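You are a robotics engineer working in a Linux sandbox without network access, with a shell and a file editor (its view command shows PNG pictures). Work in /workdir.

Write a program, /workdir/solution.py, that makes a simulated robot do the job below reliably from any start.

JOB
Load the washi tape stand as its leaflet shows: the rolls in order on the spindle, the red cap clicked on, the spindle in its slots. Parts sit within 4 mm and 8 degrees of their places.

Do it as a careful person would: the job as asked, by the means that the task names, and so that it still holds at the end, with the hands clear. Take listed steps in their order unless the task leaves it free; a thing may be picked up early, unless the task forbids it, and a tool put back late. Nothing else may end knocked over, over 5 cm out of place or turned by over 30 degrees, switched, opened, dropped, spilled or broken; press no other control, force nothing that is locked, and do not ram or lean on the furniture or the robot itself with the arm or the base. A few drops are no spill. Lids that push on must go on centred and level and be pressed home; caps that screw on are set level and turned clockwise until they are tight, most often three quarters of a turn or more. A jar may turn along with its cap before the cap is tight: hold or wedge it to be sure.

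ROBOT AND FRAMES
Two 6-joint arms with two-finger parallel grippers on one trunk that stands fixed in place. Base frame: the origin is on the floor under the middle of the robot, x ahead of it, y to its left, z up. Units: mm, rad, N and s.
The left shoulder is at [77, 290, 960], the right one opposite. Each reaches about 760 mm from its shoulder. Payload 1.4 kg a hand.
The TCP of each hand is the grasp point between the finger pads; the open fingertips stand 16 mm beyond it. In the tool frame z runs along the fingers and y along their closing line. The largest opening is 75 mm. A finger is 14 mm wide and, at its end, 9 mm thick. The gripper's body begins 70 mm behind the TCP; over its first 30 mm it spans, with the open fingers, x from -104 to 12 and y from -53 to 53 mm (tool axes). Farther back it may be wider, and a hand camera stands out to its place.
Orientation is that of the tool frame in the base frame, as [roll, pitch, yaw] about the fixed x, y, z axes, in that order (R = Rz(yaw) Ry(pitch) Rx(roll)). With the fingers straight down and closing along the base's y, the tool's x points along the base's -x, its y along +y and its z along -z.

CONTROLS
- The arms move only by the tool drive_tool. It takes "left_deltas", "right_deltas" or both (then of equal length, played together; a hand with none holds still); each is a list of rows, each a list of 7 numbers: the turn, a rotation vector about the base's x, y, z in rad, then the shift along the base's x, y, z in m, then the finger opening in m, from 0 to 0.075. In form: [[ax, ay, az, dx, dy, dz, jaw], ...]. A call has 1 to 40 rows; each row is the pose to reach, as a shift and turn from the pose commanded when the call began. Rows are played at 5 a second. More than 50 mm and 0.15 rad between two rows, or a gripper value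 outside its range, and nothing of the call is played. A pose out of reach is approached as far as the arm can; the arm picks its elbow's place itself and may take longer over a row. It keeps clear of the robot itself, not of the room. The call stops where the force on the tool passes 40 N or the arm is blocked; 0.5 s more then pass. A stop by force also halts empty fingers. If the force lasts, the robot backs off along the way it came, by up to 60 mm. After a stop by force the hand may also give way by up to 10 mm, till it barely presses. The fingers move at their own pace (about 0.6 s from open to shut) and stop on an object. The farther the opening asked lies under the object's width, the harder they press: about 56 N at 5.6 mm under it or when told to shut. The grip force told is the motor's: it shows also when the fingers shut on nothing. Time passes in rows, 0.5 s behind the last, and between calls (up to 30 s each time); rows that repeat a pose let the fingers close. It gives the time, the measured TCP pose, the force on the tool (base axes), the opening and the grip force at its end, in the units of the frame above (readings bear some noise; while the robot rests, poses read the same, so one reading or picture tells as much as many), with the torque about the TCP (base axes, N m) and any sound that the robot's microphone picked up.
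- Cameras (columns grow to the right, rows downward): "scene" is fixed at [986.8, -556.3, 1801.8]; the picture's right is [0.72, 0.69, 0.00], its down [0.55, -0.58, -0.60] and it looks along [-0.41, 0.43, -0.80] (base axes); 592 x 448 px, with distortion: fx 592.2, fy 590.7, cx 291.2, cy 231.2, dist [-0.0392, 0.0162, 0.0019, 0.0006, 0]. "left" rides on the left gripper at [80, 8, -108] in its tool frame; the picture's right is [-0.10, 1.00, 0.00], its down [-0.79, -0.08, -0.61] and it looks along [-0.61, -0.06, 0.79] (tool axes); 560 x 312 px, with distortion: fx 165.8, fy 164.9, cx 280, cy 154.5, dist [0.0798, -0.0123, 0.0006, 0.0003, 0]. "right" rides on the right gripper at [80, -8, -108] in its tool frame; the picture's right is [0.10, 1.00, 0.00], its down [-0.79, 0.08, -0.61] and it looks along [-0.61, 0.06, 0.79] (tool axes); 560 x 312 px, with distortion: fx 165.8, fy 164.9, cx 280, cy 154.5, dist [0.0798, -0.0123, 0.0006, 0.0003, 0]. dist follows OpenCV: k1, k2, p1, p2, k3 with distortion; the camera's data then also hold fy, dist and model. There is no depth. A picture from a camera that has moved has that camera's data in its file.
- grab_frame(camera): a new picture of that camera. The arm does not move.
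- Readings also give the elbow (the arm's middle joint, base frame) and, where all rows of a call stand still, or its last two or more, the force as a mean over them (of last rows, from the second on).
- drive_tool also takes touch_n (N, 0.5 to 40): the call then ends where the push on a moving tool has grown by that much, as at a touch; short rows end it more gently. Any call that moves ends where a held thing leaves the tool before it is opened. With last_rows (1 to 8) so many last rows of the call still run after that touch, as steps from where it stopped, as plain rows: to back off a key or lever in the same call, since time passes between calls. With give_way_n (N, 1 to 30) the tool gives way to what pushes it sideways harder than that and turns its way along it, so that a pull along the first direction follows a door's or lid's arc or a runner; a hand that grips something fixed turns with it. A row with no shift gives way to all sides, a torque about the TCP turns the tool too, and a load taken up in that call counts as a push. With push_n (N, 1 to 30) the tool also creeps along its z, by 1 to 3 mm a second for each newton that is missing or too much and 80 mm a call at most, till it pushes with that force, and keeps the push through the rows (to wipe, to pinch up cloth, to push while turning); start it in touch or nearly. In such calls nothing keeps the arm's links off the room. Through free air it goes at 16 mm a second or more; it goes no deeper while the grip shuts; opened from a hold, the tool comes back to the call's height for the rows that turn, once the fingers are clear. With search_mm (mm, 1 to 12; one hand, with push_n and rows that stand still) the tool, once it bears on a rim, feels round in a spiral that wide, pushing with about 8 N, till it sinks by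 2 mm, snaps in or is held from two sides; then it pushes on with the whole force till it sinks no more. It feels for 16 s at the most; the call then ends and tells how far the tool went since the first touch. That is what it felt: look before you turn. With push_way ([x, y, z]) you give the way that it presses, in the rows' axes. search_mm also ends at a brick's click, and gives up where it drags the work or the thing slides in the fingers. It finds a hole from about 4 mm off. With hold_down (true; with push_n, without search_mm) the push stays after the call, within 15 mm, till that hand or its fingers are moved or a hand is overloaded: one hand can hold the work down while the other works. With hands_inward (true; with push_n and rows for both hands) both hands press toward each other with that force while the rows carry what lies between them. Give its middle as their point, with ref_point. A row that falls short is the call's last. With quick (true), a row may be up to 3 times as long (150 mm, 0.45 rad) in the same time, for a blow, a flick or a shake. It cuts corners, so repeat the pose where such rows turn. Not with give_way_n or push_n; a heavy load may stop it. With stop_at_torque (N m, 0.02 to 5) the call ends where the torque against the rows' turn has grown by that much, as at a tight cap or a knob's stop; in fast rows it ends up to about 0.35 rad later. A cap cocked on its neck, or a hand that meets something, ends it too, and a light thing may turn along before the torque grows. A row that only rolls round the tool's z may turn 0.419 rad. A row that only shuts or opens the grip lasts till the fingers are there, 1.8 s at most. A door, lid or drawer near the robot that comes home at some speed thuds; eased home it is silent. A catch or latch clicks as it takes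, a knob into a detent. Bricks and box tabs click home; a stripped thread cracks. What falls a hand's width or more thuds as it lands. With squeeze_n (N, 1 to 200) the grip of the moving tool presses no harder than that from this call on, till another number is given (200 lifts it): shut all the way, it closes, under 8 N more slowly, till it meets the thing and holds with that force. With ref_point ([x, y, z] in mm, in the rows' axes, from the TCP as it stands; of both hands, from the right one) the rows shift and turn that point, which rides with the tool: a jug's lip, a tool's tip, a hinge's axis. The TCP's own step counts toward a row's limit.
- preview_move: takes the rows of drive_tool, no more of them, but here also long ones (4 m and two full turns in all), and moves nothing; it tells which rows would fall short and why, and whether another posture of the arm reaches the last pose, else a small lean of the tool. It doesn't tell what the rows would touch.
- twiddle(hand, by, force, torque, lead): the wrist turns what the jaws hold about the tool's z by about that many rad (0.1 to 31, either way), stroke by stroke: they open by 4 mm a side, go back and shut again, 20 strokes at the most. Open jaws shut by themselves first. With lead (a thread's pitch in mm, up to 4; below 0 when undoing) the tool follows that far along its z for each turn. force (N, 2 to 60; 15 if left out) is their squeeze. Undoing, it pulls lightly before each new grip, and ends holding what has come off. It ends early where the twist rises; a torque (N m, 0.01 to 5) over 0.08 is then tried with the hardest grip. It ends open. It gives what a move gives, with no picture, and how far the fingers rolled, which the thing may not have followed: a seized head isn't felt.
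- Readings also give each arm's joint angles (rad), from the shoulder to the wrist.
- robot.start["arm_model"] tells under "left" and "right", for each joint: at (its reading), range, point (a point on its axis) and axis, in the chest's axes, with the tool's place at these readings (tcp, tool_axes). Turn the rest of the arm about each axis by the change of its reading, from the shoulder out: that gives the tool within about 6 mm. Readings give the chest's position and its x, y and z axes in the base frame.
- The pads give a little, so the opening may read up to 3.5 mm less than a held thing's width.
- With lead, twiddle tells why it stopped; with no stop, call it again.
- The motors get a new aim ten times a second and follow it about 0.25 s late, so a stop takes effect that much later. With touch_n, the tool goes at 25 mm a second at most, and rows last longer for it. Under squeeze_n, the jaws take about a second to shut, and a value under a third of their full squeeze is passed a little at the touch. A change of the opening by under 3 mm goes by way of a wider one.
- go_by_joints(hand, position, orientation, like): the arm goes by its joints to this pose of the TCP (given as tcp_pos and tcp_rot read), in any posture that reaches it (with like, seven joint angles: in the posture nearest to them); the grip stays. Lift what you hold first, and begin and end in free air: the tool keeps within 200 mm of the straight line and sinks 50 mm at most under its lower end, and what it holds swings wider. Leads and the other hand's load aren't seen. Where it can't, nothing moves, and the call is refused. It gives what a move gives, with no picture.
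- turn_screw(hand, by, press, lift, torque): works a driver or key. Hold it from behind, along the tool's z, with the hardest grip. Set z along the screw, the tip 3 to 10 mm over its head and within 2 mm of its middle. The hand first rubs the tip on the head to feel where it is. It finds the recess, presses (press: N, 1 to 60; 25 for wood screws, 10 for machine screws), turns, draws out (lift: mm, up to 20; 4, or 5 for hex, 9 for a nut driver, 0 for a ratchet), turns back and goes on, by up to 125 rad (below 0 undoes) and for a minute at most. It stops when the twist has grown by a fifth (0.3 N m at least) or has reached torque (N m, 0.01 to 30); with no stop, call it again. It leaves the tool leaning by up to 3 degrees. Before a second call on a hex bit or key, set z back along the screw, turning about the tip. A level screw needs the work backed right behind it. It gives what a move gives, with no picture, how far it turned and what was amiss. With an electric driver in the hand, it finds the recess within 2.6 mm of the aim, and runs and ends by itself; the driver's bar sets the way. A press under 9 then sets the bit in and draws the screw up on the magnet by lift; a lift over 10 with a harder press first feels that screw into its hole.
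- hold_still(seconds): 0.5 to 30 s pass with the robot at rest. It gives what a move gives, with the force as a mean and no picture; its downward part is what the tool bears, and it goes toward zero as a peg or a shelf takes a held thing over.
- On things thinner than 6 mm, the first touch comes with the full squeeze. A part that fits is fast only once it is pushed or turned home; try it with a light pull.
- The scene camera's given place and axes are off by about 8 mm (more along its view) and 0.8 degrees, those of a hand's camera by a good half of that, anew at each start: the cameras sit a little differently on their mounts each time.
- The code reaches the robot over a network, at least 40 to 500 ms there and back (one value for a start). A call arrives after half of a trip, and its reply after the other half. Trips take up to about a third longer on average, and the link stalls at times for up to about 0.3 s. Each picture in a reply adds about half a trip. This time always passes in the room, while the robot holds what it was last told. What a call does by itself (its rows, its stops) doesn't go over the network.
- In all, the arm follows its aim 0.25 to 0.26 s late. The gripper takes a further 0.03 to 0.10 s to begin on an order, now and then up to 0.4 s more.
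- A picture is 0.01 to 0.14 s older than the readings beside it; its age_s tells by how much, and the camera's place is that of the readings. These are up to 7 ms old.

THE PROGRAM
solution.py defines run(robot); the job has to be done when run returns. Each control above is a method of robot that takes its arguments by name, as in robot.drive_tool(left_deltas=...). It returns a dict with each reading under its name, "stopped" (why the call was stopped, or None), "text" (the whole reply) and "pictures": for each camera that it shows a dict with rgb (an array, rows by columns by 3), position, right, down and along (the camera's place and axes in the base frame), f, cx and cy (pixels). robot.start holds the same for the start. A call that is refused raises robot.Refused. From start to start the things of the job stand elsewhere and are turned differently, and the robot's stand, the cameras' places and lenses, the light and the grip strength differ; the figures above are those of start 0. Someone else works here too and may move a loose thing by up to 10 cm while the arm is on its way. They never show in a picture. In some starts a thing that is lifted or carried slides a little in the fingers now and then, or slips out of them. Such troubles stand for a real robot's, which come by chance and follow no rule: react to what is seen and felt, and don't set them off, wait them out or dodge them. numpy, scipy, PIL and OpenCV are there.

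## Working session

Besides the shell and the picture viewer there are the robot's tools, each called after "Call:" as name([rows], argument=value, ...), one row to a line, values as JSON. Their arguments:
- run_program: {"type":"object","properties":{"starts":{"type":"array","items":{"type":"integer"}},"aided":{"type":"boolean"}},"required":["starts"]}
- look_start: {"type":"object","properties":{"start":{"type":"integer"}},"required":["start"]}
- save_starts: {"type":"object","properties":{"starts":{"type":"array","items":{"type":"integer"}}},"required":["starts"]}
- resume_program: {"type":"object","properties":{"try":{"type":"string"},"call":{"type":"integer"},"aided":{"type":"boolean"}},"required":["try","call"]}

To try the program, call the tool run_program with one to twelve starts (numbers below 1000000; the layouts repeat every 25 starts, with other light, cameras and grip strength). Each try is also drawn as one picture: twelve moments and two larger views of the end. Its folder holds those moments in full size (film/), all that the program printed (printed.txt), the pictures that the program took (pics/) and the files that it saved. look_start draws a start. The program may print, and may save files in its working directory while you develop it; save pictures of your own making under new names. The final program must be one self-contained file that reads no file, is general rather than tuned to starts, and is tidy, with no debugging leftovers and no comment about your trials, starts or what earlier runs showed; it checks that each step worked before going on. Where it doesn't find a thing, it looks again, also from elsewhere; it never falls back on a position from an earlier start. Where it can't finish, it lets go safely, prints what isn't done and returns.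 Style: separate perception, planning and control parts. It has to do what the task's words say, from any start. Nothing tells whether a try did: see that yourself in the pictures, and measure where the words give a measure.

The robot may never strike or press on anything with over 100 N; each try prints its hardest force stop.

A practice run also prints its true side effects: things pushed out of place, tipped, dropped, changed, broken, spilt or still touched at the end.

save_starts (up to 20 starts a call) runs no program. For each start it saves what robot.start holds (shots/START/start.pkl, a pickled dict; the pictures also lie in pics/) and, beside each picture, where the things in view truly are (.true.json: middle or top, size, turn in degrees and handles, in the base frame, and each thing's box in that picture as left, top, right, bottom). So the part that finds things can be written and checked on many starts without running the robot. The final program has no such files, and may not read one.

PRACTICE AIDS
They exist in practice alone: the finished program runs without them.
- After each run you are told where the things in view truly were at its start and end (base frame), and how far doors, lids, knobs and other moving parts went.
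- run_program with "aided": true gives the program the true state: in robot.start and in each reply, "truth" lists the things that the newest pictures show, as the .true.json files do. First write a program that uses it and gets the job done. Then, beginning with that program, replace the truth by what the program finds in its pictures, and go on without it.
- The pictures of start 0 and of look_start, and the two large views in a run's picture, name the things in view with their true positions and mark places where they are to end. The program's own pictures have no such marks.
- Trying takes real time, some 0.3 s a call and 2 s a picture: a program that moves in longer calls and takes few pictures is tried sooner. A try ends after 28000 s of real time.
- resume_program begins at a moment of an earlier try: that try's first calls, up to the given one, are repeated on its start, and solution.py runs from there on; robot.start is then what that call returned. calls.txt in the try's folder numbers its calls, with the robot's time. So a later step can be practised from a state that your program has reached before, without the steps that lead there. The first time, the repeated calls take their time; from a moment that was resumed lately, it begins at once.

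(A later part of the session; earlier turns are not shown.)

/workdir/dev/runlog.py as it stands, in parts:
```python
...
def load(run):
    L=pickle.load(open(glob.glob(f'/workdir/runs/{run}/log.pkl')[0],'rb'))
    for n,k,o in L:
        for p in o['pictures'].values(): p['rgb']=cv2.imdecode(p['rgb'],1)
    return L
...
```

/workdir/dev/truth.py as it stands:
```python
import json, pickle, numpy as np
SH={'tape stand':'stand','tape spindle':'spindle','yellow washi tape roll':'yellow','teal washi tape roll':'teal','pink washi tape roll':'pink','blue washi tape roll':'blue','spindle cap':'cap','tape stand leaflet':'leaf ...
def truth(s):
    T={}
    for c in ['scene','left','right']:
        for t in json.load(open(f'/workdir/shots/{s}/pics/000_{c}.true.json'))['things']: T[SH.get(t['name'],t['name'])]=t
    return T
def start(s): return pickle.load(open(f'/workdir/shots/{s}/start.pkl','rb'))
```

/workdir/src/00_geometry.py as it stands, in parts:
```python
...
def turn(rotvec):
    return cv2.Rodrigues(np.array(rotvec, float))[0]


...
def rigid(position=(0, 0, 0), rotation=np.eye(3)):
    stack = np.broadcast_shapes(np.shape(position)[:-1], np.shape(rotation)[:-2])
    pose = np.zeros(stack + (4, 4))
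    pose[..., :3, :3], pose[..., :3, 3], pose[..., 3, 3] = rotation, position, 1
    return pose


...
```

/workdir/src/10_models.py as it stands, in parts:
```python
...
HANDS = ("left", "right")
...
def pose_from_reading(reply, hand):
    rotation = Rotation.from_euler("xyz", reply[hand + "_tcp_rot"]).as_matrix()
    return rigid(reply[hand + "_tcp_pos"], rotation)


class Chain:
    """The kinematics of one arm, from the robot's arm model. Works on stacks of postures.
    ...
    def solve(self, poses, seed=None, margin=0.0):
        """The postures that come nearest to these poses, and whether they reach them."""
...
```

Call:
run_program(starts=[45,70,59,49], aided=true)

```text
start 45: the program ran to its end; ended at 519 s after 229 calls; force stops 0; side effects: none; picture: runs/022_start45/film.png
truly, at the start (base frame, mm): tape stand middle [568.0, -116.0, 761.0], turned 48.0 degrees; tape spindle middle [334.0, -30.0, 783.0], turned -159.0 degrees; yellow washi tape roll middle [514.0, -235.0, 737.0], turned 118.0 degrees; teal washi tape roll middle [693.0, -52.0, 742.0], turned 111.0 degrees; pink washi tape roll middle [447.0, -19.0, 737.0], turned -86.0 degrees; blue washi tape roll middle [390.0, -93.0, 740.0], turned -9.0 degrees; spindle cap middle [547.0, 94.0, 739.0], turned 128.0 degrees
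truly, at the end (base frame, mm): tape stand middle [568.0, -116.0, 761.0], turned 48.0 degrees; tape spindle middle [569.0, -114.0, 776.0], turned -42.0 degrees; yellow washi tape roll middle [587.0, -94.0, 775.0], turned -42.0 degrees; teal washi tape roll middle [573.0, -109.0, 775.0], turned 138.0 degrees; pink washi tape roll middle [559.0, -125.0, 775.0], turned -42.0 degrees; blue washi tape roll middle [548.0, -138.0, 775.0], turned 138.0 degrees; spindle cap middle [535.0, -152.0, 776.0], turned 138.0 degrees
Setback: the yellow moved
Setback: the left arm did not get there: the fingers won't come down round the teal
Setback: the fingers did not close on the cap
Done: the rolls and the cap are on the spindle, and it lies in the stand.
calls 230 pics 87 real 855 cpu 167 t 518.5

start 70: the program ran to its end; ended at 459 s after 190 calls; force stops 0; side effects: none; picture: runs/022_start70/film.png
truly, at the start (base frame, mm): tape stand middle [568.0, -116.0, 761.0], turned 48.0 degrees; tape spindle middle [334.0, -30.0, 783.0], turned -159.0 degrees; yellow washi tape roll middle [514.0, -235.0, 737.0], turned 118.0 degrees; teal washi tape roll middle [693.0, -52.0, 742.0], turned 111.0 degrees; pink washi tape roll middle [447.0, -19.0, 737.0], turned -86.0 degrees; blue washi tape roll middle [390.0, -93.0, 740.0], turned -9.0 degrees; spindle cap middle [547.0, 94.0, 739.0], turned 128.0 degrees; carousel knob middle [672.0, -382.0, 743.0], turned -45.0 degrees
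truly, at the end (base frame, mm): tape stand middle [568.0, -116.0, 761.0], turned 48.0 degrees; tape spindle middle [569.0, -115.0, 776.0], turned -42.0 degrees; yellow washi tape roll middle [588.0, -94.0, 775.0], turned -42.0 degrees; teal washi tape roll middle [574.0, -109.0, 775.0], turned 138.0 degrees; pink washi tape roll middle [560.0, -125.0, 775.0], turned -42.0 degrees; blue washi tape roll middle [548.0, -138.0, 775.0], turned 138.0 degrees; spindle cap middle [535.0, -152.0, 776.0], turned 138.0 degrees
Setback: the cap moved
Done: the rolls and the cap are on the spindle, and it lies in the stand.
calls 191 pics 71 real 760 cpu 116 t 458.1

start 59: the program ran to its end; ended at 394 s after 167 calls; force stops 0; side effects: none; picture: runs/022_start59/film.png
truly, at the start (base frame, mm): tape stand middle [517.0, -63.0, 761.0], turned -119.0 degrees; tape spindle middle [401.0, -2.0, 783.0], turned -89.0 degrees; yellow washi tape roll middle [690.0, -7.0, 737.0], turned -7.0 degrees; teal washi tape roll middle [571.0, -227.0, 742.0], turned 26.0 degrees; pink washi tape roll middle [543.0, 124.0, 737.0], turned 21.0 degrees; blue washi tape roll middle [317.0, 55.0, 740.0], turned 69.0 degrees; spindle cap middle [407.0, 99.0, 739.0], turned -172.0 degrees; tape stand leaflet middle [686.0, 225.0, 863.0], turned -41.0 degrees; carousel knob middle [636.0, -276.0, 743.0], turned -45.0 degrees; bearing ring middle [689.0, -336.0, 734.0], turned -45.0 degrees
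truly, at the end (base frame, mm): tape stand middle [517.0, -63.0, 761.0], turned -119.0 degrees; tape spindle middle [519.0, -59.0, 776.0], turned 151.0 degrees; yellow washi tape roll middle [532.0, -35.0, 775.0], turned -30.0 degrees; teal washi tape roll middle [522.0, -54.0, 775.0], turned -29.0 degrees; pink washi tape roll middle [512.0, -72.0, 775.0], turned -29.0 degrees; blue washi tape roll middle [504.0, -87.0, 775.0], turned -29.0 degrees; spindle cap middle [494.0, -103.0, 776.0], turned 151.0 degrees
Setback: the pink moved
Done: the rolls and the cap are on the spindle, and it lies in the stand.
calls 168 pics 66 real 662 cpu 113 t 393.7

start 49: the program ran to its end; ended at 449 s after 171 calls; force stops 0; side effects: none; picture: runs/022_start49/film.png
truly, at the start (base frame, mm): tape stand middle [427.0, 168.0, 761.0], turned -156.0 degrees; tape spindle middle [464.0, -16.0, 783.0], turned 95.0 degrees; yellow washi tape roll middle [392.0, -28.0, 737.0], turned -161.0 degrees; teal washi tape roll middle [463.0, -114.0, 742.0], turned -95.0 degrees; pink washi tape roll middle [545.0, -122.0, 737.0], turned -88.0 degrees; blue washi tape roll middle [553.0, 161.0, 740.0], turned 5.0 degrees; spindle cap middle [628.0, -83.0, 739.0], turned -124.0 degrees; carousel knob middle [405.0, -295.0, 743.0], turned -90.0 degrees; bearing ring middle [400.0, -375.0, 734.0], turned -90.0 degrees; carousel turntable middle [565.0, -315.0, 786.0], turned -70.0 degrees
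truly, at the end (base frame, mm): tape stand middle [427.0, 168.0, 761.0], turned -156.0 degrees; tape spindle middle [429.0, 168.0, 776.0], turned 114.0 degrees; yellow washi tape roll middle [455.0, 180.0, 775.0], turned -66.0 degrees; teal washi tape roll middle [436.0, 171.0, 775.0], turned -66.0 degrees; pink washi tape roll middle [417.0, 162.0, 775.0], turned -65.0 degrees; blue washi tape roll middle [401.0, 155.0, 775.0], turned 114.0 degrees; spindle cap middle [383.0, 147.0, 776.0], turned -66.0 degrees; carousel knob middle [405.0, -295.0, 743.0], turned -90.0 degrees; bearing ring middle [400.0, -375.0, 734.0], turned -90.0 degrees; carousel foot middle [480.0, -510.0, 805.0], turned -90.0 degrees; carousel turntable middle [565.0, -315.0, 786.0], turned -70.0 degrees; yellow pen cup middle [420.0, -632.0, 774.0], turned -98.0 degrees
Setback: the yellow moved
Done: the rolls and the cap are on the spindle, and it lies in the stand.
calls 172 pics 67 real 748 cpu 122 t 448.5
```

```bash
cd /workdir; cat runs/022_start45/trace.txt | cut -c1-220 | sed -n 1,260p
```

```text
[0] SURVEY st(575, -119, 760) sp(341, -28, 783) ca(557, 91, 738) ye(519, -239, 737) te(702, -58, 742) pi(454, -20, 737) bl(396, -93, 739) lost 
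[0] PLAN yellow pick 0.3 right 28 [ 519. -240.  730.] [ 519. -240.  730.] 
[1]   travel left 2 [ 238.  314. 1014.] miss [-1.7 -1.3 -0.6] [-0.   0.6  0.1] F [-1.5, -1.3, -0.4]
[2]   travel right 2 [ 512. -242.  788.] miss [-3.2 -1.3 -2.6] [-0.3  0.7 -0.1] F [-1.7, 0.1, -0.6]
[3]   look right st83 ca91 ye0!1.0 pi99
[3]   find yellow  True [ 449. -179.  730.]
[3] SETBACK the yellow moved
[5]   glide miss [ 2.5  0.4 -0.2] [-0.1 -0.2 -0.1] F [0.8, 1.4, -0.8]
[8]   look scene st78 sp96 ca55 ye98 te98 bl99
[8]   look left  st59 sp76 ca69 te48 pi61
[8]   look right st85 ca95 ye97 pi98
[8] SURVEY st(578, -115, 760) sp(344, -28, 783) ca(558, 94, 738) ye(448, -178, 737) te(705, -52, 742) pi(457, -19, 737) bl(399, -93, 739) lost 
[8] PLAN yellow pick 0.3 right 28 [ 448. -179.  730.] [ 448. -179.  730.] 
[9]   travel right 2 [ 442. -180.  786.] miss [-2.5 -0.3 -4.7] [-0.2  1.1  0.2] F [2.1, 0.7, -0.1]
[10]   look right st80 ca93 ye97 te53 pi99 bl93
[13]   settle miss [-0.8 -0.3  1. ] [-0.2  0.  -0.1] F [1.1, -0.5, 0.6]
[14]   look right st80 ca94 ye95 te56 pi98 bl90
[15]   glide miss [ 0.7 -0.1  0.8] [-0.1 -0.1 -0.2] F [-0.4, -0.1, 0.8]
[16]   look right st80 ca93 ye95 te35!0.1 pi91 bl88
[17]   jaw 0 46.0
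[18]   glide miss [ 2.   0.1 -0.8] [ 0.1 -0.2 -0.1] F [0.1, -0.7, -0.9]
[19]   look right st78 ca93 ye95 pi98 bl88 | yellow-spindle [ 105.9 -150.8  -21.7] tilt 0 grip 28 [ 7.  0. 20.] TRUE [ 107. -148.  -22.] tilt 0/0
[19] PLAN yellow deliver 0.0 right 28 [ 449. -179.  754.] [343. -28. 765.] 
[20]   travel right 3 [341. -29. 897.] miss [ 0.   1.3 -1.5] [-0.1  0.3 -0.1] F [-0.2, 0.4, -0.2]
[22]   look right st72 sp96 ca44!0.1 ye95 te86 pi99 bl96 | yellow-spindle [-0.6  2.1 98.9] tilt 1 grip 28 [ 8. -0. 20.] TRUE [ 1.  3. 98.] tilt 1/0
[22]   look scene st89 sp97 ca95 ye86 te98 pi98 bl98 | yellow-spindle [-0.2  2.4 98.6] tilt 1 grip 28 [ 7. -0. 20.] TRUE [ 1.  3. 98.] tilt 1/0
[25]   settle miss [3.  0.9 0.3] [-0.   0.1 -0. ] F [1.7, 1.1, 0.5]
[26]   look right st73 sp94 ca55 ye90 te83 pi99 bl98 | yellow-spindle [ 2.8  0.9 65.1] tilt 0 grip 28 [ 7. -0. 20.] TRUE [ 4.  2. 65.] tilt 0/0
[29]   settle miss [ 0.6 -0.7 -0.6] [-0.  -0.2 -0.2] F [-1.0, -1.2, 0.0]
[30]   look right st74 sp95 ca53 ye90 te83 pi99 bl98 | yellow-spindle [ 0.6 -0.8 64.2] tilt 0 grip 28 [ 8. -0. 20.] TRUE [ 2.  0. 64.] tilt 0/0
[31]   glide miss [ 0.1 -0.8  2.4] [-0.  -0.1 -0. ] F [-1.1, -0.2, 0.6]
[32]   glide miss [0.8 0.4 0.9] [-0.1  0.   0. ] F [0.1, 1.3, 0.0]
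[33]   look right st75 sp84 ca79 ye91 te83 pi99 bl93 | yellow-spindle [ 0.9 -0.2 40.1] tilt 0 grip 28 [ 8. -0. 20.] TRUE [ 1.  1. 39.] tilt 0/1
[34]   glide miss [0.2 0.4 1.9] [-0.1  0.   0.1] F [-1.0, -0.9, 1.1]
[35]   jaw 59 59.0
[36]   glide miss [ 1.7  0.9 -0.7] [0.1 0.  0.1] F [1.3, 0.1, -0.9]
[37]   look right st71 sp75 ca93 ye99 te87 pi99 bl95
[37] PLAN teal drag 8.9 left 33 [705. -52. 730.] [705. -52. 730.] (array([-48.,  26.,   0.]), array([-0.3, -0.8, -0.5]))
[38]   travel right 2 [ 240. -315. 1014.] miss [-0.3 -0.2 -0.8] [-0.2 -0.4 -0.1] F [-1.1, -0.1, 0.2]
[39]   travel left 2 [686. -46. 797.] miss [-1.7  0.5 -2. ] [ 0.5  0.4 -0.1] F [-4.3, 1.4, 1.3]
[40]   look left  st70 te40
[43]   settle miss [ 1.1  0.6 -0.6] [0.1 0.1 0. ] F [1.4, -1.1, 0.3]
[44]   look left  te95!0.1
[45]   look scene st89 sp67 ca97 ye95 te95 pi98 bl99
[46]   glide miss [ 2.7 -1.3  7.9] [-0.7 -1.3 -0.1] F [-0.7, 0.9, 1.8]
[47]   glide miss [ 4.9 -3.4  7. ] [-1.  -1.9  0.1] F [0.2, 0.5, 1.3]
[48]   glide miss [-1.8  1.2 -9.8] [0.4 0.8 0. ] F [-0.3, 0.7, -0.6]
[49]   look left  st79 ca99 te94
[49] PLAN teal pick 6.7 left 53 [660. -25. 730.] [660. -25. 730.] 
[50]   travel left 4 [652. -21. 793.] miss [-0.9  0.5 -4.6] [ 0.2  0.1 -0.2] F [0.7, -0.5, 0.2]
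[51]   look left  st38 te90
[54]   settle miss [0.4 0.  0.4] [-0.1 -0.3  0. ] F [-2.0, 0.9, 0.6]
[55]   look left  st48 te81
[56]   glide miss [ 8.4 -5.9 20.5] [-1.7 -2.7  0.1] F [-1.1, 0.4, 1.8]
[57]   look left  st46 te73
[58]   glide miss [ -4.1   1.4 -16.6] [ 0.8  1.4 -0. ] F [-2.1, 1.8, -0.6]
[59]   glide miss [ 9.9 -6.5 18.3] [-1.7 -2.4 -0.1] F [-0.8, 0.4, 2.8]
[60]   look left  st50 te71
[61]   glide miss [ -2.9   0.4 -17.3] [0.5 1.1 0. ] F [-2.8, 1.6, 0.2]
[62]   glide miss [ 9.3 -8.  18.5] [-1.7 -2.5 -0.2] F [-1.5, 0.6, 2.3]
[63]   look left  st49 te75
[64]   glide miss [ -4.2   2.  -16.7] [0.6 1.4 0.3] F [-0.1, 0.1, 0.1]
[64] SETBACK the left arm did not get there: the fingers won't come down round the teal
[66]   glide miss [ -2.5   1.6 -13.9] [ 0.6  1.2 -0. ] F [1.3, -0.4, 0.6]
[69]   look scene st89 sp63 ca97 ye98 te97 pi97 bl98
[69]   look left  st61 te95
[69]   look right st76 sp0!0.1 ca92 ye81 te47 pi77 bl86
[69] SURVEY st(576, -112, 761) sp(343, -27, 783) ca(554, 97, 739) te(662, -24, 742) pi(454, -15, 737) bl(397, -90, 739) lost 
[69] PLAN teal drag 8.2 left 40 [663. -25. 730.] [663. -25. 730.] (array([-48.,  26.,   0.]), array([-0.5, -0.5, -0.6]))
[70]   travel left 2 [639. -13. 782.] miss [ -9.5   3.2 -19.5] [ 1.4  2.5 -0.4] F [-0.1, -0.3, -0.7]
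[71]   look left  st71 te90
[74]   settle miss [-1.   1.3 -4.6] [ 0.5  0.5 -0. ] F [-0.4, 0.4, -0.2]
[75]   look left  st82 te91
[76]   glide miss [ 1.8 -2.1  6.1] [-0.2 -0.5 -0.1] F [0.9, -1.2, 0.8]
[77]   glide miss [ 3.9 -4.7  5.3] [-1.  -1.9 -0.3] F [0.1, -0.1, 2.3]
[78]   glide miss [-3.9 -0.3 -7.9] [ 0.2  0.7 -0.2] F [-0.4, -1.0, -1.0]
[79]   look left  st63 ca93 te94
[79] PLAN teal pick 1.5 left 46 [613.  -1. 730.] [613.  -1. 730.] 
[80]   travel left 4 [607.   5. 796.] miss [-4.2  0.8 -2.5] [ 0.4  0.8 -0.1] F [-0.2, 0.4, 0.0]
[81]   look left  st49 te95 pi90 bl66
[83]   settle miss [0.6 0.6 1. ] [ 0.1 -0.  -0.1] F [0.6, -0.8, 0.1]
[84]   look left  st50 te94 pi94 bl60
[85]   glide miss [-1.4  0.7  1.3] [0.1 0.1 0. ] F [-3.5, 1.5, 0.9]
[86]   look left  st45 ca99 te74 pi78 bl42
[87]   glide miss [-4.   2.6 -8.9] [0.5 1.  0.1] F [4.9, -1.4, -0.1]
[88]   glide miss [-1.3  0.3 -0.1] [ 0.2 -0.  -0. ] F [-1.6, 0.2, 0.0]
[89]   look left  st50 ca96 te72 pi76 bl40
[90]   jaw 0 49.8
[91]   glide miss [ 0.4 -0.9 -3.1] [ 0.1  0.1 -0.2] F [1.3, 0.2, -0.1]
[92]   look left  st52 ca99!0.1 te74 pi81 bl58 | teal-spindle [268.6  23.3 -19.9] tilt 1 grip 45 [11. -1. 23.] TRUE [268.  23. -19.] tilt 0/0
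[92] PLAN teal deliver 0.0 left 45 [611.  -4. 752.] [343. -27. 764.] 
[93]   travel left 3 [335. -19. 881.] miss [-3.1  1.  -4.2] [0.5 0.4 0. ] F [-0.1, 1.1, 0.4]
[95]   look left  st61 sp76 ca95 ye97 te72 pi97 bl53 | teal-spindle [-5.1  1.1 83.2] tilt 2 grip 47 [14. -1. 24.] TRUE [-6.  4. 84.] tilt 2/0
[95]   look scene st88 sp59 ca95 ye97 te94 pi98 bl97 | teal-spindle [-5.8  2.4 83.7] tilt 2 grip 47 [14. -1. 23.] TRUE [-6.  4. 84.] tilt 2/0
[98]   settle miss [-1.4 -0.2 -3.2] [ 0.3  0.2 -0.1] F [0.8, -0.7, -1.1]
[99]   look left  st61 sp75 ca95 ye96 te73 pi97 bl86 | teal-spindle [-0.6  0.6 65.8] tilt 1 grip 47 [15. -0. 23.] TRUE [-1.  2. 67.] tilt 0/0
[100]   glide miss [-0.5 -0.2  2.9] [-0.3 -0.1 -0. ] F [0.3, 1.1, -0.2]
[101]   glide miss [-1.   0.2  0.3] [-0.2 -0.  -0. ] F [0.5, 0.1, -0.7]
[102]   look left  st57 sp69 ca96 ye93 te75 pi97 bl76 | teal-spindle [-0.6  0.5 44.5] tilt 0 grip 47 [15. -0. 23.] TRUE [-1.  1. 45.] tilt 1/1
[103]   glide miss [ 0.7 -0.7  2.5] [-0.1  0.1  0.1] F [-0.2, 0.8, 0.8]
[104]   jaw 63 63.1
[105]   glide miss [ 1.2 -1.2  2.2] [-0.5 -0.4 -0.2] F [-0.4, -0.7, 0.1]
[106]   look left  st61 sp67 te96 pi98 bl79!0.1
[106] PLAN pink pick 0.6 left 12 [454. -15. 730.] [454. -15. 730.] 
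[107]   travel left 2 [454. -16. 796.] miss [ 1.3 -1.5  6.1] [-0.2 -0.7 -0.4] F [-5.0, 4.3, 0.4]
[108]   look left  st80 sp64 ca76 ye46 te91 pi92 bl85
[111]   settle miss [-0.1 -0.3  2.1] [-0.1  0.   0. ] F [-3.2, 1.7, 0.1]
[112]   look left  st81 sp52 ca79 ye64 te96 pi89 bl78
[113]   glide miss [ 1.1 -0.2 -1. ] [-0.1  0.   0.2] F [1.5, -0.9, 0.5]
[114]   look left  st79 sp20!0.1 ca86 ye59 te94 pi79 bl75
[115]   jaw 0 44.1
[116]   glide miss [-2.2  3.  -6.5] [ 0.4  0.6 -0. ] F [1.9, -1.2, -0.6]
[117]   look left  st74 sp57 ca70 ye56 te95 pi83 bl77 | pink-spindle [108.1  16.3 -26.8] tilt 2 grip 13 [ 5.  0. 17.] TRUE [109.  15. -27.] tilt 1/0
[117] PLAN pink deliver 2.1 left 13 [451. -11. 750.] [343. -27. 789.] 
[118]   travel left 4 [341. -27. 871.] miss [-1.7  0.4 -8.5] [0.5 0.6 0.5] F [-0.8, 0.8, -1.5]
[120]   look left  st75 sp54 ca96 ye26!0.1 te91 pi85 bl81 | pink-spindle [-2.   1.7 77.3] tilt 1 grip 13 [ 5.  0. 16.] TRUE [-1.  1. 77.] tilt 1/0
[120]   look scene st88 sp51 ca95 ye53 te93 pi93 bl98 | pink-spindle [-1.9  1.  76.5] tilt 1 grip 13 [ 5.  0. 17.] TRUE [-1.  1. 77.] tilt 1/0
[123]   settle miss [-0.3  2.4  0.1] [ 0.1 -0.1 -0. ] F [-1.3, 1.8, -0.6]
[124]   look left  st75 sp38 ca90 ye39 te91 pi85 bl87 | pink-spindle [ 0.4  2.5 65.8] tilt 1 grip 13 [ 5.  1. 16.] TRUE [ 1.  2. 66.] tilt 2/0
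[127]   settle miss [ 0.8  1.2 -1.6] [0.1 0.  0.1] F [-0.2, 1.2, -0.9]
[128]   look left  st74 sp33!0.4 ca89 ye44 te92 pi84 bl77 | pink-spindle [ 0.1  1.  63.1] tilt 0 grip 13 [ 5.  1. 16.] TRUE [ 1.  0. 63.] tilt 2/0
[129]   glide miss [-0.2  0.2  1.6] [-0. -0. -0.] F [-0.9, 0.9, 0.7]
[130]   glide miss [-0.5  0.4  0.1] [ 0.1  0.  -0.1] F [-1.7, 1.9, 0.5]
[131]   look left  st72 sp9!0.4 ca98 ye56 te90 pi82 bl82 | pink-spindle [-0.2  0.9 39.5] tilt 0 grip 13 [ 5.  0. 16.] TRUE [ 1.  0. 39.] tilt 2/0
[132]   glide miss [-0.7 -0.3  1.5] [ 0.   0.1 -0.1] F [-1.5, 2.1, -0.4]
[133]   jaw 57 57.0
[134]   glide miss [ 2.6 -1.2 -2.9] [ 0.   0.1 -0. ] F [1.3, -0.2, -0.8]
[135]   look left  st76 sp56 ca89!0.1 ye21!0.1 te66 pi88 bl80
[135] PLAN blue pick 0.7 left 12 [398. -90. 730.] [398. -90. 730.] 
[136]   travel left 2 [397. -90. 797.] miss [-0.7 -0.6  3.8] [-0.  -0.3 -0.2] F [-3.1, 5.0, -0.5]
[137]   look left  st60 sp73 te68 pi87 bl81
[139]   settle miss [ 0.3 -0.1  0.2] [-0.1 -0.   0. ] F [-3.3, 3.9, -0.5]
[140]   look left  st59 sp60 te77 pi67 bl83
[141]   glide miss [ 1.  -0.4 -0.3] [-0.2  0.1  0.1] F [-0.1, 0.2, 0.3]
[142]   look left  st58 sp25!0.5 ye0!0.1 te86 pi71 bl79
[143]   jaw 0 48.6
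[144]   glide miss [-0.5  1.4 -6.9] [ 0.4  0.4 -0.1] F [1.6, -1.6, -1.1]
[145]   look left  st63 sp56 te65 pi77 bl80 | blue-spindle [ 54.4 -59.8 -24.8] tilt 1 grip 13 [ 5.  0. 18.] TRUE [ 55. -62. -25.] tilt 0/0
[145] PLAN blue deliver 1.8 left 13 [397. -87. 749.] [343. -28. 804.] 
[146]   travel left 4 [343. -27. 877.] miss [-0.3  1.  -3.2] [ 0.4  0.6 -0.2] F [1.1, -1.1, -1.2]
[148]   look left  st73 sp42 ca85 ye15!0.1 te58 pi90 bl78 | blue-spindle [-0.9  0.  84.7] tilt 0 grip 13 [ 4.  0. 19.] TRUE [ 0. -1. 85.] tilt 1/0
[148]   look scene st89 sp45 ca95 ye64 te74 pi86 bl94 | blue-spindle [-0.9 -0.3 84.2] tilt 0 grip 12 [ 4.  0. 19.] TRUE [ 0. -1. 85.] tilt 1/0
[151]   settle miss [-0.4  0.9 -2.5] [ 0.1  0.  -0. ] F [-2.0, 3.1, -0.6]
[152]   look left  st74 sp17!0.2 ca74 ye28!0.2 te68 pi92 bl81 | blue-spindle [-0.8  0.4 65.3] tilt 1 grip 12 [ 4.  0. 19.] TRUE [ 0.  0. 66.] tilt 1/0
[153]   glide miss [-0.3 -0.9  0. ] [0.1 0.  0.1] F [-1.7, 3.3, -1.4]
[154]   look left  st70 sp1!0.2 ca83 ye40 te73 pi88 bl86 | blue-spindle [-0.2 -0.7 45.8] tilt 0 grip 12 [ 4.  0. 19.] TRUE [ 0. -1. 46.] tilt 1/0
[155]   glide miss [ 0.7 -0.6  0.9] [0.2 0.1 0.3] F [-0.2, -0.1, 0.6]
[156]   jaw 62 61.1
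[157]   glide miss [ 1.1 -1.3 -1.6] [ 0.2  0.1 -0.1] F [-0.2, 0.0, -0.6]
[158]   look left  st74 sp17!0.4 ca91 ye18!0.1 te69 pi73 bl91
[158] PLAN cap pick 0.1 left 20 [553.  98. 730.] [553.  98. 730.] 
[159]   travel left 3 [547.  98. 795.] miss [-4.3 -0.9  0.5] [0.4 0.5 0.1] F [-1.6, 1.2, -0.8]
[160]   look left  st78 ca90
[162]   settle miss [-0.2  0.6  0.4] [-0.3 -0.3  0. ] F [-1.4, 0.3, 0.6]
[163]   look left  st74 ca94
[164]   glide miss [-1.6 -0.2 -1.8] [ 0.1  0.6 -0.2] F [0.0, -0.1, -1.5]
[165]   look left  st72 ca94
[166]   jaw 0 37.4
[166] SETBACK the fingers did not close on the cap
[168]   jaw 50 50.1
[169]   glide miss [-0.2  0.3 -5.8] [ 0.1  0.3 -0.1] F [1.4, 0.6, -1.0]
[172]   look scene st89 sp37 ca97 ye53 te76 pi62 bl90
[172]   look left  st77 ca88
[172]   look right st79 ca88 ye30!0.2 te68 pi0!0.1
[172] SURVEY st(576, -111, 760) sp(342, -27, 783) ca(553, 97, 739) lost 
[172] PLAN cap pick 0.1 left 20 [554.  98. 730.] [554.  98. 730.] 
[173]   travel left 2 [556.  97. 801.] miss [ 3.9 -1.7  6.9] [-0.3 -0.7 -0.1] F [1.9, -1.2, 1.5]
[174]   look left  st79 ca87
[177]   settle miss [ 3.9 -1.1  4.8] [-0.3 -0.7  0.2] F [-3.3, 0.3, -0.2]
[178]   look left  st75 ca94
[179]   glide miss [ 1.5 -0.3  1.9] [-0.2 -0.6  0.2] F [-4.1, 1.9, 0.6]
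[180]   look left  st73 ca94
[181]   jaw 0 27.1
[182]   glide miss [ 0.   0.1 -2.6] [ 0.1  0.4 -0.1] F [4.0, -1.3, -1.1]
[183]   look left  st75 ca88 | cap-spindle [210.6 125.6 -22.8] tilt 2 grip 21 [ 9. -0. 27.] TRUE [211. 124. -22.] tilt 1/0
[183] PLAN cap deliver 0.2 left 21 [553.  99. 752.] [342. -27. 825.] 
[184]   travel left 3 [342. -25. 887.] miss [ 0.6  0.2 -0.4] [0.3 0.1 0.2] F [2.2, -1.5, -0.2]
[186]   look left  st66 sp7!0.3 ca93 ye46 te70 pi71 bl87 | cap-spindle [ 0.6  1.  83.2] tilt 2 grip 22 [ 9.  0. 26.] TRUE [ 0.  2. 84.] tilt 2/0
[186]   look scene st89 sp34!0.3 ca90 ye59 te78 pi58 bl89 | cap-spindle [ 0.2  1.6 83.9] tilt 2 grip 22 [10.  0. 26.] TRUE [ 0.  2. 84.] tilt 2/0
[189]   settle miss [-1.3  0.8 -1.2] [0.  0.1 0. ] F [0.4, 0.5, 0.1]
[190]   look left  st63 sp13!0.1 ca93 ye55 te70 pi76 bl85 | cap-spindle [-1.4  1.9 65.6] tilt 1 grip 23 [10.  0. 26.] TRUE [-1.  3. 66.] tilt 3/0
[193]   settle miss [ 0.3  0.  -1.3] [-0.1 -0.1  0.1] F [-1.4, 1.4, 0.1]
[194]   look left  st66 sp16!0.1 ca92 ye57 te71 pi69 bl83 | cap-spindle [-0.5  0.3 65.3] tilt 1 grip 23 [10.  0. 26.] TRUE [-1.  1. 65.] tilt 4/0
[195]   glide miss [-0.6 -1.2  1. ] [-0.3 -0.1 -0. ] F [0.2, 0.6, -0.6]
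[196]   glide miss [-0.8 -1.   0.8] [-0.2 -0.1 -0.1] F [0.3, -0.3, -0.6]
[197]   look left  st65 ca92 ye66 te74 pi79 bl70 | cap-spindle [-1.  -0.  53.5] tilt 1 grip 23 [10.  0. 25.] TRUE [-1.  1. 52.] tilt 4/1
[198]   press 8 miss [-0.9  1.8  1. ] [ 0.7 -0.1  0.1] F [0.2, 1.0, 5.7] 
[199]    ODD drive_tool None {'heard': 'snap'}
[199]   press 12 miss [-0.8  3.5 -0.5] [ 1.2 -0.1  0.2] F [-1.3, 2.5, 11.9] snap
[200]   press 0 miss [0.1 2.3 1.4] [ 0.8 -0.3  0.3] F [0.1, 0.3, 1.4] snap
[201]   jaw 40 40.1
[202]   glide miss [ 1.1 -0.5  0.4] [-0.1 -0.2  0. ] F [-0.6, 0.4, -0.8]
[203]   look left  st68 ca81 ye46 te71 pi71 bl76
[203] PLAN spindle pick 0.5 right -40 [342. -28. 730.] [342. -28. 730.] 
[204]   travel left 2 [ 239.  313. 1019.] miss [-0.7 -1.6  3.9] [ 0.1 -0.5 -0.1] F [0.5, -1.0, 0.5]
[205]   travel right 2 [348. -33. 888.] miss [ 0.5 -1.4  1.1] [-0.1 -0.8  0.5] F [-2.9, -0.7, 0.4]
[206]   look right ca90 bl52
[207]   settle miss [ 0.8 -0.   0.2] [ 0.  -0.2 -0.1] F [-1.9, -1.6, 0.8]
[208]   look right ca92 bl49
[209]   glide miss [-0.5  0.9  2.4] [ 0.  -0.2 -0.1] F [-1.9, -0.5, 0.5]
[210]   look right ca97 bl68
[211]   jaw 0 50.4
[212]   glide miss [ 0.9  0.1 -3. ] [-0.2  0.7 -0.1] F [1.9, 0.9, -3.2]
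[213]   look right ca96 bl84 | spindle-stand [-233.3   84.7   43. ] tilt 1 grip -40 [-35.   0.  50.] TRUE [-232.   86.   42.] tilt 1/0
[213] PLAN spindle deliver 0.1 right -40 [343. -28. 750.] [614. -69. 775.] 
[214]   travel right 4 [ 569. -115.  836.] miss [-4.6 -0.  -5.2] [-0.4  0.9  0.1] F [0.3, -0.7, -1.8]
[216]   look right st78 ca97 bl56 | spindle-stand [-5.8  3.2 64.3] tilt 88 grip -40 [-33.   1.  52.] TRUE [-6.  2. 65.] tilt 87/0
[216]   look scene st85 sp70!0.1 ca84 ye73 te35!0.1 bl47 | spindle-stand [-5.6  3.2 64.1] tilt 88 grip -40 [-33.   0.  52.] TRUE [-6.  2. 65.] tilt 87/0
[217]   settle miss [ 0.1 -0.1  0.2] [-0.2  0.1  0. ] F [-1.1, 0.2, -1.8]
[218]   look right st90 ca97 bl53 | spindle-stand [ 1.8  1.5 56.1] tilt 89 grip -39 [-33.   0.  52.] TRUE [ 1.  1. 57.] tilt 89/0
[219]   glide miss [ 0.2 -0.3  4.1] [ 0.1  0.  -0.2] F [0.6, -0.1, -0.7]
[220]   look right st81 ca98 bl41 | spindle-stand [ 1.8  2.1 33.1] tilt 91 grip -40 [-34.   1.  52.] TRUE [ 1.  1. 33.] tilt 90/0
[221]   glide miss [-0.2  1.2  3.1] [ 0.6 -0.4  0.2] F [-1.6, 0.6, -1.8]
[222]   look right st54 ca97 bl37 | spindle-stand [ 1.9  2.6 16.1] tilt 91 grip -40 [-34.   1.  52.] TRUE [ 1.  1. 16.] tilt 90/0
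[223]   jaw 63 63.5
[224]   glide miss [-1.1  0.1 -4.4] [0. 0. 0.] F [0.9, 1.3, -1.4]
[225]   look right st79 ca97 ye34!0.1 te79 pi72!0.1 bl75
[227]   look right st77 ca97 ye35!0.1 te79 pi74!0.1 bl78
[227]   look scene st69 ca84 ye76 te85 pi70 bl71
[228]   travel right 2 [ 240. -313. 1018.] miss [0.2 1.7 3.2] [ 0.  -0.6  0.2] F [-1.2, 1.0, -0.6]
[229]   look scene st70 sp74!0.1 ca84 ye78 te80 pi69 bl69
```

View /workdir/runs/022_start45/film.png

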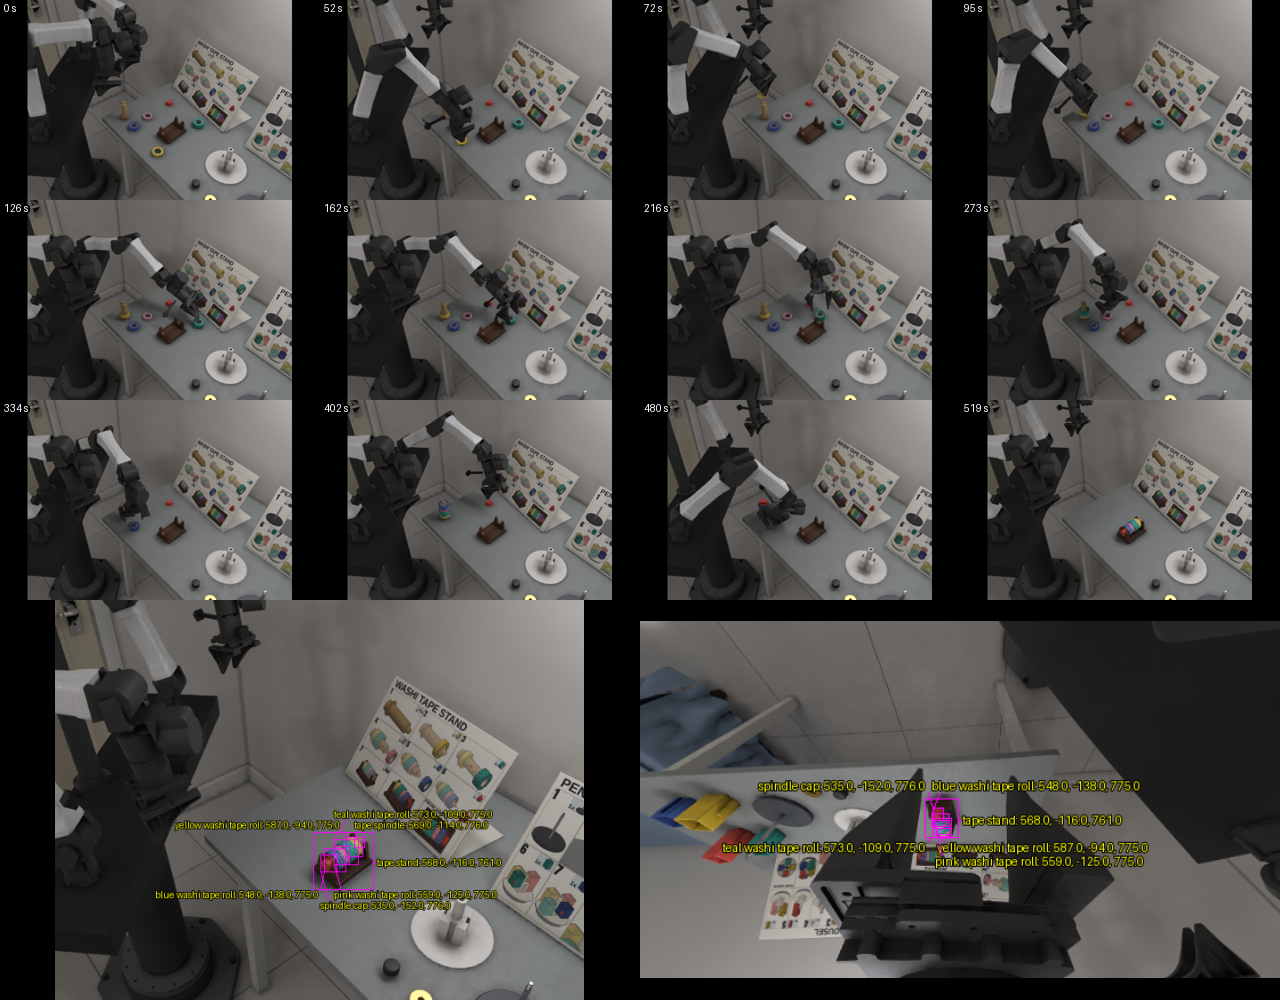

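```bash
cd /workdir; cat dev/runlog.py; cat dev/lib.py; cat > dev/t_joint.py <<'E'
import sys,pickle,numpy as np
sys.path.insert(0,'dev'); from lib import *
np.set_printoptions(suppress=True,linewidth=200,precision=3)
L=pickle.load(open(sys.argv[1]+'/log.pkl','rb')); a,b=int(sys.argv[2]),int(sys.argv[3])
st=L[0][2]; ch={h:Chain(st,h) for h in HANDS}; cmd={h:pose_from_reading(st,h) for h in HANDS}; q={h:ch[h].rest for h in HANDS}
for i,(n,k,o) in enumerate(L):
    if n!='drive_tool': continue
    for h in HANDS:
        if h+'_deltas' in k:
            rows=np.array(k[h+'_deltas']); P=np.array([rigid(cmd[h][:3,3]+r[3:6]*1000,turn(r[:3])@cmd[h][:3,:3]) for r in rows]); cmd[h]=P[-1]
            J=np.array(o[h+'_joint angles'])[[0,1,3,4,5,6]]
            if a<=i<=b:
                Q=ch[h].solve(P,J)[0]
                print(i,h,len(rows),'read',J,'aim-read',(Q[-1]-J),'led-read',Q[-2]-J,'F',o[h+'_force'])
E
OMP_NUM_THREADS=1 python3 dev/t_joint.py runs/022_start45 39 92
```

```text
from lib import *
def load(run):
    L=pickle.load(open(glob.glob(f'/workdir/runs/{run}/log.pkl')[0],'rb'))
    for n,k,o in L:
        for p in o['pictures'].values(): p['rgb']=cv2.imdecode(p['rgb'],1)
    return L
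def moves(L):
    """yield (index, hand, q before, aims, q after)"""
    st=L[0][2]; ch={h:Chain(st,h) for h in HANDS}; cmd={h:pose_from_reading(st,h) for h in HANDS}; q={h:ch[h].rest for h in HANDS}
    for i,(n,k,o) in enumerate(L):
        if n!='drive_tool': continue
        for h in HANDS:
            if h+'_deltas' not in k: continue
            r=np.array(k[h+'_deltas']); P=rigid(cmd[h][:3,3]+r[:,3:6]*1000,Rotation.from_rotvec(r[:,:3]).as_matrix()@cmd[h][:3,:3]); cmd[h]=P[-1]
            aims=ch[h].solve(P)[0]; after=ch[h].solve(pose_from_reading(o,h),aims[-1])[0]
            yield i,h,q[h],aims,after,o; q[h]=after
import os
os.environ['OMP_NUM_THREADS']=os.environ['OPENBLAS_NUM_THREADS']='1'
import glob,pickle,sys,time
for _f in sorted(glob.glob('/workdir/src/*.py')): exec(compile(open(_f).read(),_f,'exec'))
from truth import truth,start,SH
np.set_printoptions(suppress=True,linewidth=170,precision=2)
39 left 27 read [ 0.471  1.328  0.864 -0.063  1.644  1.203] aim-read [-0.     0.003 -0.007 -0.006 -0.001  0.003] led-read [ 0.007  0.025 -0.026 -0.025  0.012  0.015] F [-4.3, 1.4, 1.3]
41 left 7 read [ 0.466  1.33   0.892 -0.117  1.639  1.201] aim-read [ 0.     0.012 -0.011 -0.001  0.    -0.   ] led-read [ 0.007  0.034 -0.03  -0.02   0.013  0.012] F [-1.3, 1.3, 1.6]
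42 left 7 read [ 0.463  1.333  0.89  -0.12   1.635  1.197] aim-read [ 0.003  0.013 -0.012  0.002  0.005  0.004] led-read [ 0.01   0.039 -0.034 -0.017  0.018  0.016] F [-1.8, 2.7, 0.5]
43 left 7 read [ 0.464  1.347  0.871 -0.112  1.639  1.199] aim-read [ 0.003  0.002  0.003 -0.005  0.002  0.003] led-read [ 0.011  0.03  -0.021 -0.023  0.017  0.017] F [1.4, -1.1, 0.3]
46 left 9 read [ 0.466  1.4    0.853 -0.175  1.639  1.201] aim-read [ 0.002  0.024 -0.006  0.044  0.004 -0.002] led-read [ 0.002  0.051 -0.027  0.023  0.004 -0.002] F [-0.7, 0.9, 1.8]
47 left 17 read [ 0.464  1.182  1.353 -0.464  1.641  1.203] aim-read [ 0.     0.011  0.012  0.06  -0.    -0.007] led-read [ 0.    -0.015  0.033  0.039 -0.    -0.007] F [0.2, 0.5, 1.3]
48 left 8 read [ 0.464  1.091  1.382 -0.389  1.639  1.203] aim-read [ 0.002 -0.01  -0.    -0.005  0.002  0.001] led-read [ 0.002 -0.037  0.021  0.016  0.002  0.001] F [-0.3, 0.7, -0.6]
50 left 22 read [ 0.492  1.211  0.918  0.094  1.517 -0.065] aim-read [ 0.002  0.001 -0.009  0.007  0.004  0.006] led-read [-0.006  0.028  0.012 -0.014 -0.01  -0.008] F [0.7, -0.5, 0.2]
52 left 7 read [ 0.49   1.243  0.927  0.059  1.513 -0.07 ] aim-read [ 0.004  0.009 -0.031  0.007  0.001  0.004] led-read [ 0.012  0.036 -0.01  -0.014  0.016  0.018] F [-3.9, 1.4, 0.0]
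53 left 8 read [ 0.492  1.26   0.881  0.084  1.508 -0.063] aim-read [ 0.002 -0.007  0.008 -0.017  0.005 -0.002] led-read [ 0.011  0.019  0.023 -0.036  0.019  0.012] F [-1.2, 0.6, 0.2]
54 left 7 read [ 0.492  1.243  0.909  0.056  1.513 -0.068] aim-read [ 0.002  0.004 -0.014  0.006  0.002  0.001] led-read [ 0.011  0.027  0.006 -0.019  0.018  0.014] F [-2.0, 0.9, 0.6]
56 left 8 read [ 0.494  1.29   0.887 -0.019  1.515 -0.061] aim-read [ 0.     0.025 -0.008  0.032  0.002 -0.004] led-read [ 0.     0.048 -0.025  0.011  0.002 -0.004] F [-1.1, 0.4, 1.8]
58 left 4 read [ 0.494  1.274  0.885  0.026  1.515 -0.059] aim-read [ 0.002 -0.017 -0.002 -0.     0.002 -0.   ] led-read [ 0.002 -0.046  0.016  0.014  0.002 -0.   ] F [-2.1, 1.8, -0.6]
59 left 7 read [ 0.492  1.316  0.84   0.012  1.508 -0.061] aim-read [ 0.003  0.014  0.02   0.024  0.007 -0.003] led-read [ 0.003  0.044  0.003  0.024 -0.008 -0.016] F [-0.8, 0.4, 2.8]
61 left 4 read [ 0.494  1.306  0.833  0.049  1.508 -0.058] aim-read [ 0.001 -0.021  0.006  0.011  0.001 -0.002] led-read [ 0.001 -0.051  0.017  0.025  0.001 -0.002] F [-2.8, 1.6, 0.2]
62 left 6 read [ 0.496  1.318  0.834  0.016  1.511 -0.059] aim-read [-0.002  0.018  0.024  0.028  0.004 -0.006] led-read [-0.002  0.048  0.035  0.014  0.019 -0.019] F [-1.5, 0.6, 2.3]
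64 left 4 read [ 0.496  1.302  0.833  0.059  1.513 -0.056] aim-read [ 0.001 -0.012  0.006  0.011 -0.002 -0.004] led-read [ 0.001 -0.044  0.024  0.02  -0.002 -0.004] F [-0.1, 0.1, 0.1]
66 left 7 read [ 0.496  1.23   0.805  0.183  1.511 -0.056] aim-read [ 0.002 -0.01   0.01   0.008  0.004  0.001] led-read [ 0.002 -0.042 -0.007  0.017  0.004  0.001] F [1.3, -0.4, 0.6]
70 left 12 read [0.438 1.201 0.963 0.159 1.466 0.681] aim-read [-0.    -0.005 -0.006 -0.008  0.002  0.007] led-read [-0.009 -0.037  0.011 -0.017 -0.013  0.02 ] F [-0.1, -0.3, -0.7]
72 left 8 read [0.435 1.23  0.953 0.12  1.477 0.691] aim-read [-0.    -0.002  0.006 -0.007 -0.005 -0.002] led-read [ 0.009  0.03   0.024 -0.016  0.011  0.011] F [0.5, 0.0, -0.5]
73 left 8 read [0.429 1.223 0.969 0.106 1.466 0.688] aim-read [ 0.005 -0.001 -0.009  0.     0.005 -0.   ] led-read [ 0.013  0.026  0.009 -0.015  0.018  0.012] F [-0.8, -0.7, -0.2]
74 left 8 read [0.433 1.225 0.946 0.112 1.473 0.684] aim-read [ 0.002 -0.006  0.009 -0.008 -0.     0.004] led-read [ 0.011  0.018  0.023 -0.026  0.015  0.016] F [-0.4, 0.4, -0.2]
76 left 8 read [0.435 1.265 0.941 0.052 1.468 0.684] aim-read [0.    0.015 0.016 0.014 0.005 0.001] led-read [ 0.     0.036 -0.    -0.006 -0.01   0.001] F [0.9, -1.2, 0.8]
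77 left 17 read [ 0.429  1.047  1.424 -0.239  1.461  0.682] aim-read [-0.     0.011  0.009  0.064  0.008 -0.003] led-read [-0.01  -0.011  0.025  0.043 -0.007 -0.016] F [0.1, -0.1, 2.3]
78 left 8 read [ 0.433  0.962  1.438 -0.157  1.459  0.684] aim-read [-0.001 -0.009 -0.006  0.009  0.003 -0.001] led-read [-0.001 -0.031 -0.022  0.029  0.003 -0.001] F [-0.4, -1.0, -1.0]
80 left 25 read [ 0.391  1.232  0.754  0.564  0.974 -0.7  ] aim-read [ 0.002  0.006 -0.011 -0.007  0.002  0.003] led-read [-0.007  0.028  0.006 -0.027 -0.013 -0.01 ] F [-0.2, 0.4, 0.0]
82 left 7 read [ 0.391  1.255  0.763  0.527  0.963 -0.695] aim-read [-0.001 -0.004  0.012 -0.01   0.003 -0.001] led-read [ 0.008  0.017  0.028 -0.03   0.018  0.012] F [-4.8, 0.2, -0.1]
83 left 7 read [ 0.386  1.251  0.764  0.524  0.963 -0.7  ] aim-read [ 0.003 -0.002  0.015 -0.012  0.004  0.003] led-read [ 0.012  0.018  0.035 -0.036  0.019  0.016] F [0.6, -0.8, 0.1]
85 left 8 read [ 0.387  1.29   0.805  0.442  0.963 -0.695] aim-read [ 0.003  0.009 -0.006 -0.002  0.001  0.001] led-read [ 0.003  0.028  0.017 -0.029  0.001  0.014] F [-3.5, 1.5, 0.9]
87 left 4 read [ 0.386  1.26   0.812  0.485  0.963 -0.695] aim-read [ 0.004 -0.005 -0.009 -0.004  0.002  0.001] led-read [ 0.004 -0.028 -0.027  0.022  0.002  0.001] F [4.9, -1.4, -0.1]
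88 left 5 read [ 0.391  1.297  0.796  0.445  0.962 -0.695] aim-read [ 0.002  0.01  -0.011  0.     0.001  0.004] led-read [ 0.01   0.032 -0.028 -0.025 -0.015  0.004] F [-1.6, 0.2, 0.0]
90 left 2 read [ 0.391  1.297  0.794  0.445  0.962 -0.695] aim-read [ 0.002  0.01  -0.009  0.     0.001  0.004] led-read [ 0.002  0.01  -0.009  0.     0.001  0.004] F [-5.0, 1.7, 0.9]
91 left 6 read [ 0.391  1.262  0.775  0.501  0.962 -0.695] aim-read [ 0.002 -0.01   0.015 -0.012  0.002  0.004] led-read [ 0.002 -0.035 -0.007  0.012  0.002  0.004] F [1.3, 0.2, -0.1]
```

```bash
cd /workdir; cat dev/show.py; OMP_NUM_THREADS=1 python3 dev/show.py 022_start45 pics/a.png 2 55 57; ls runs/022_start45/film | head -20
```

```text
# show.py run out.png scale idx[:x0,y0,x1,y1] ...
from runlog import *
L=load(sys.argv[1]); sc=float(sys.argv[3]); ims=[]
for a in sys.argv[4:]:
    i,_,box=a.partition(':'); p=list(L[int(i)][2]['pictures'].values())[0]; im=p['rgb'][...,::-1]
    if box: x0,y0,x1,y1=map(int,box.split(',')); im=im[y0:y1,x0:x1]
    im=np.clip(im*(130/np.percentile(im,80)),0,255).astype(np.uint8)
    ims.append(cv2.resize(im,None,fx=sc,fy=sc,interpolation=cv2.INTER_CUBIC))
h=max(i.shape[0] for i in ims); ims=[cv2.copyMakeBorder(i,0,h-i.shape[0],0,4,0) for i in ims]
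cv2.imwrite(sys.argv[2],np.hstack(ims))
00_0s.png
01_52s.png
02_72s.png
03_95s.png
04_126s.png
05_162s.png
06_216s.png
07_273s.png
08_334s.png
09_402s.png
10_480s.png
11_519s.png
```

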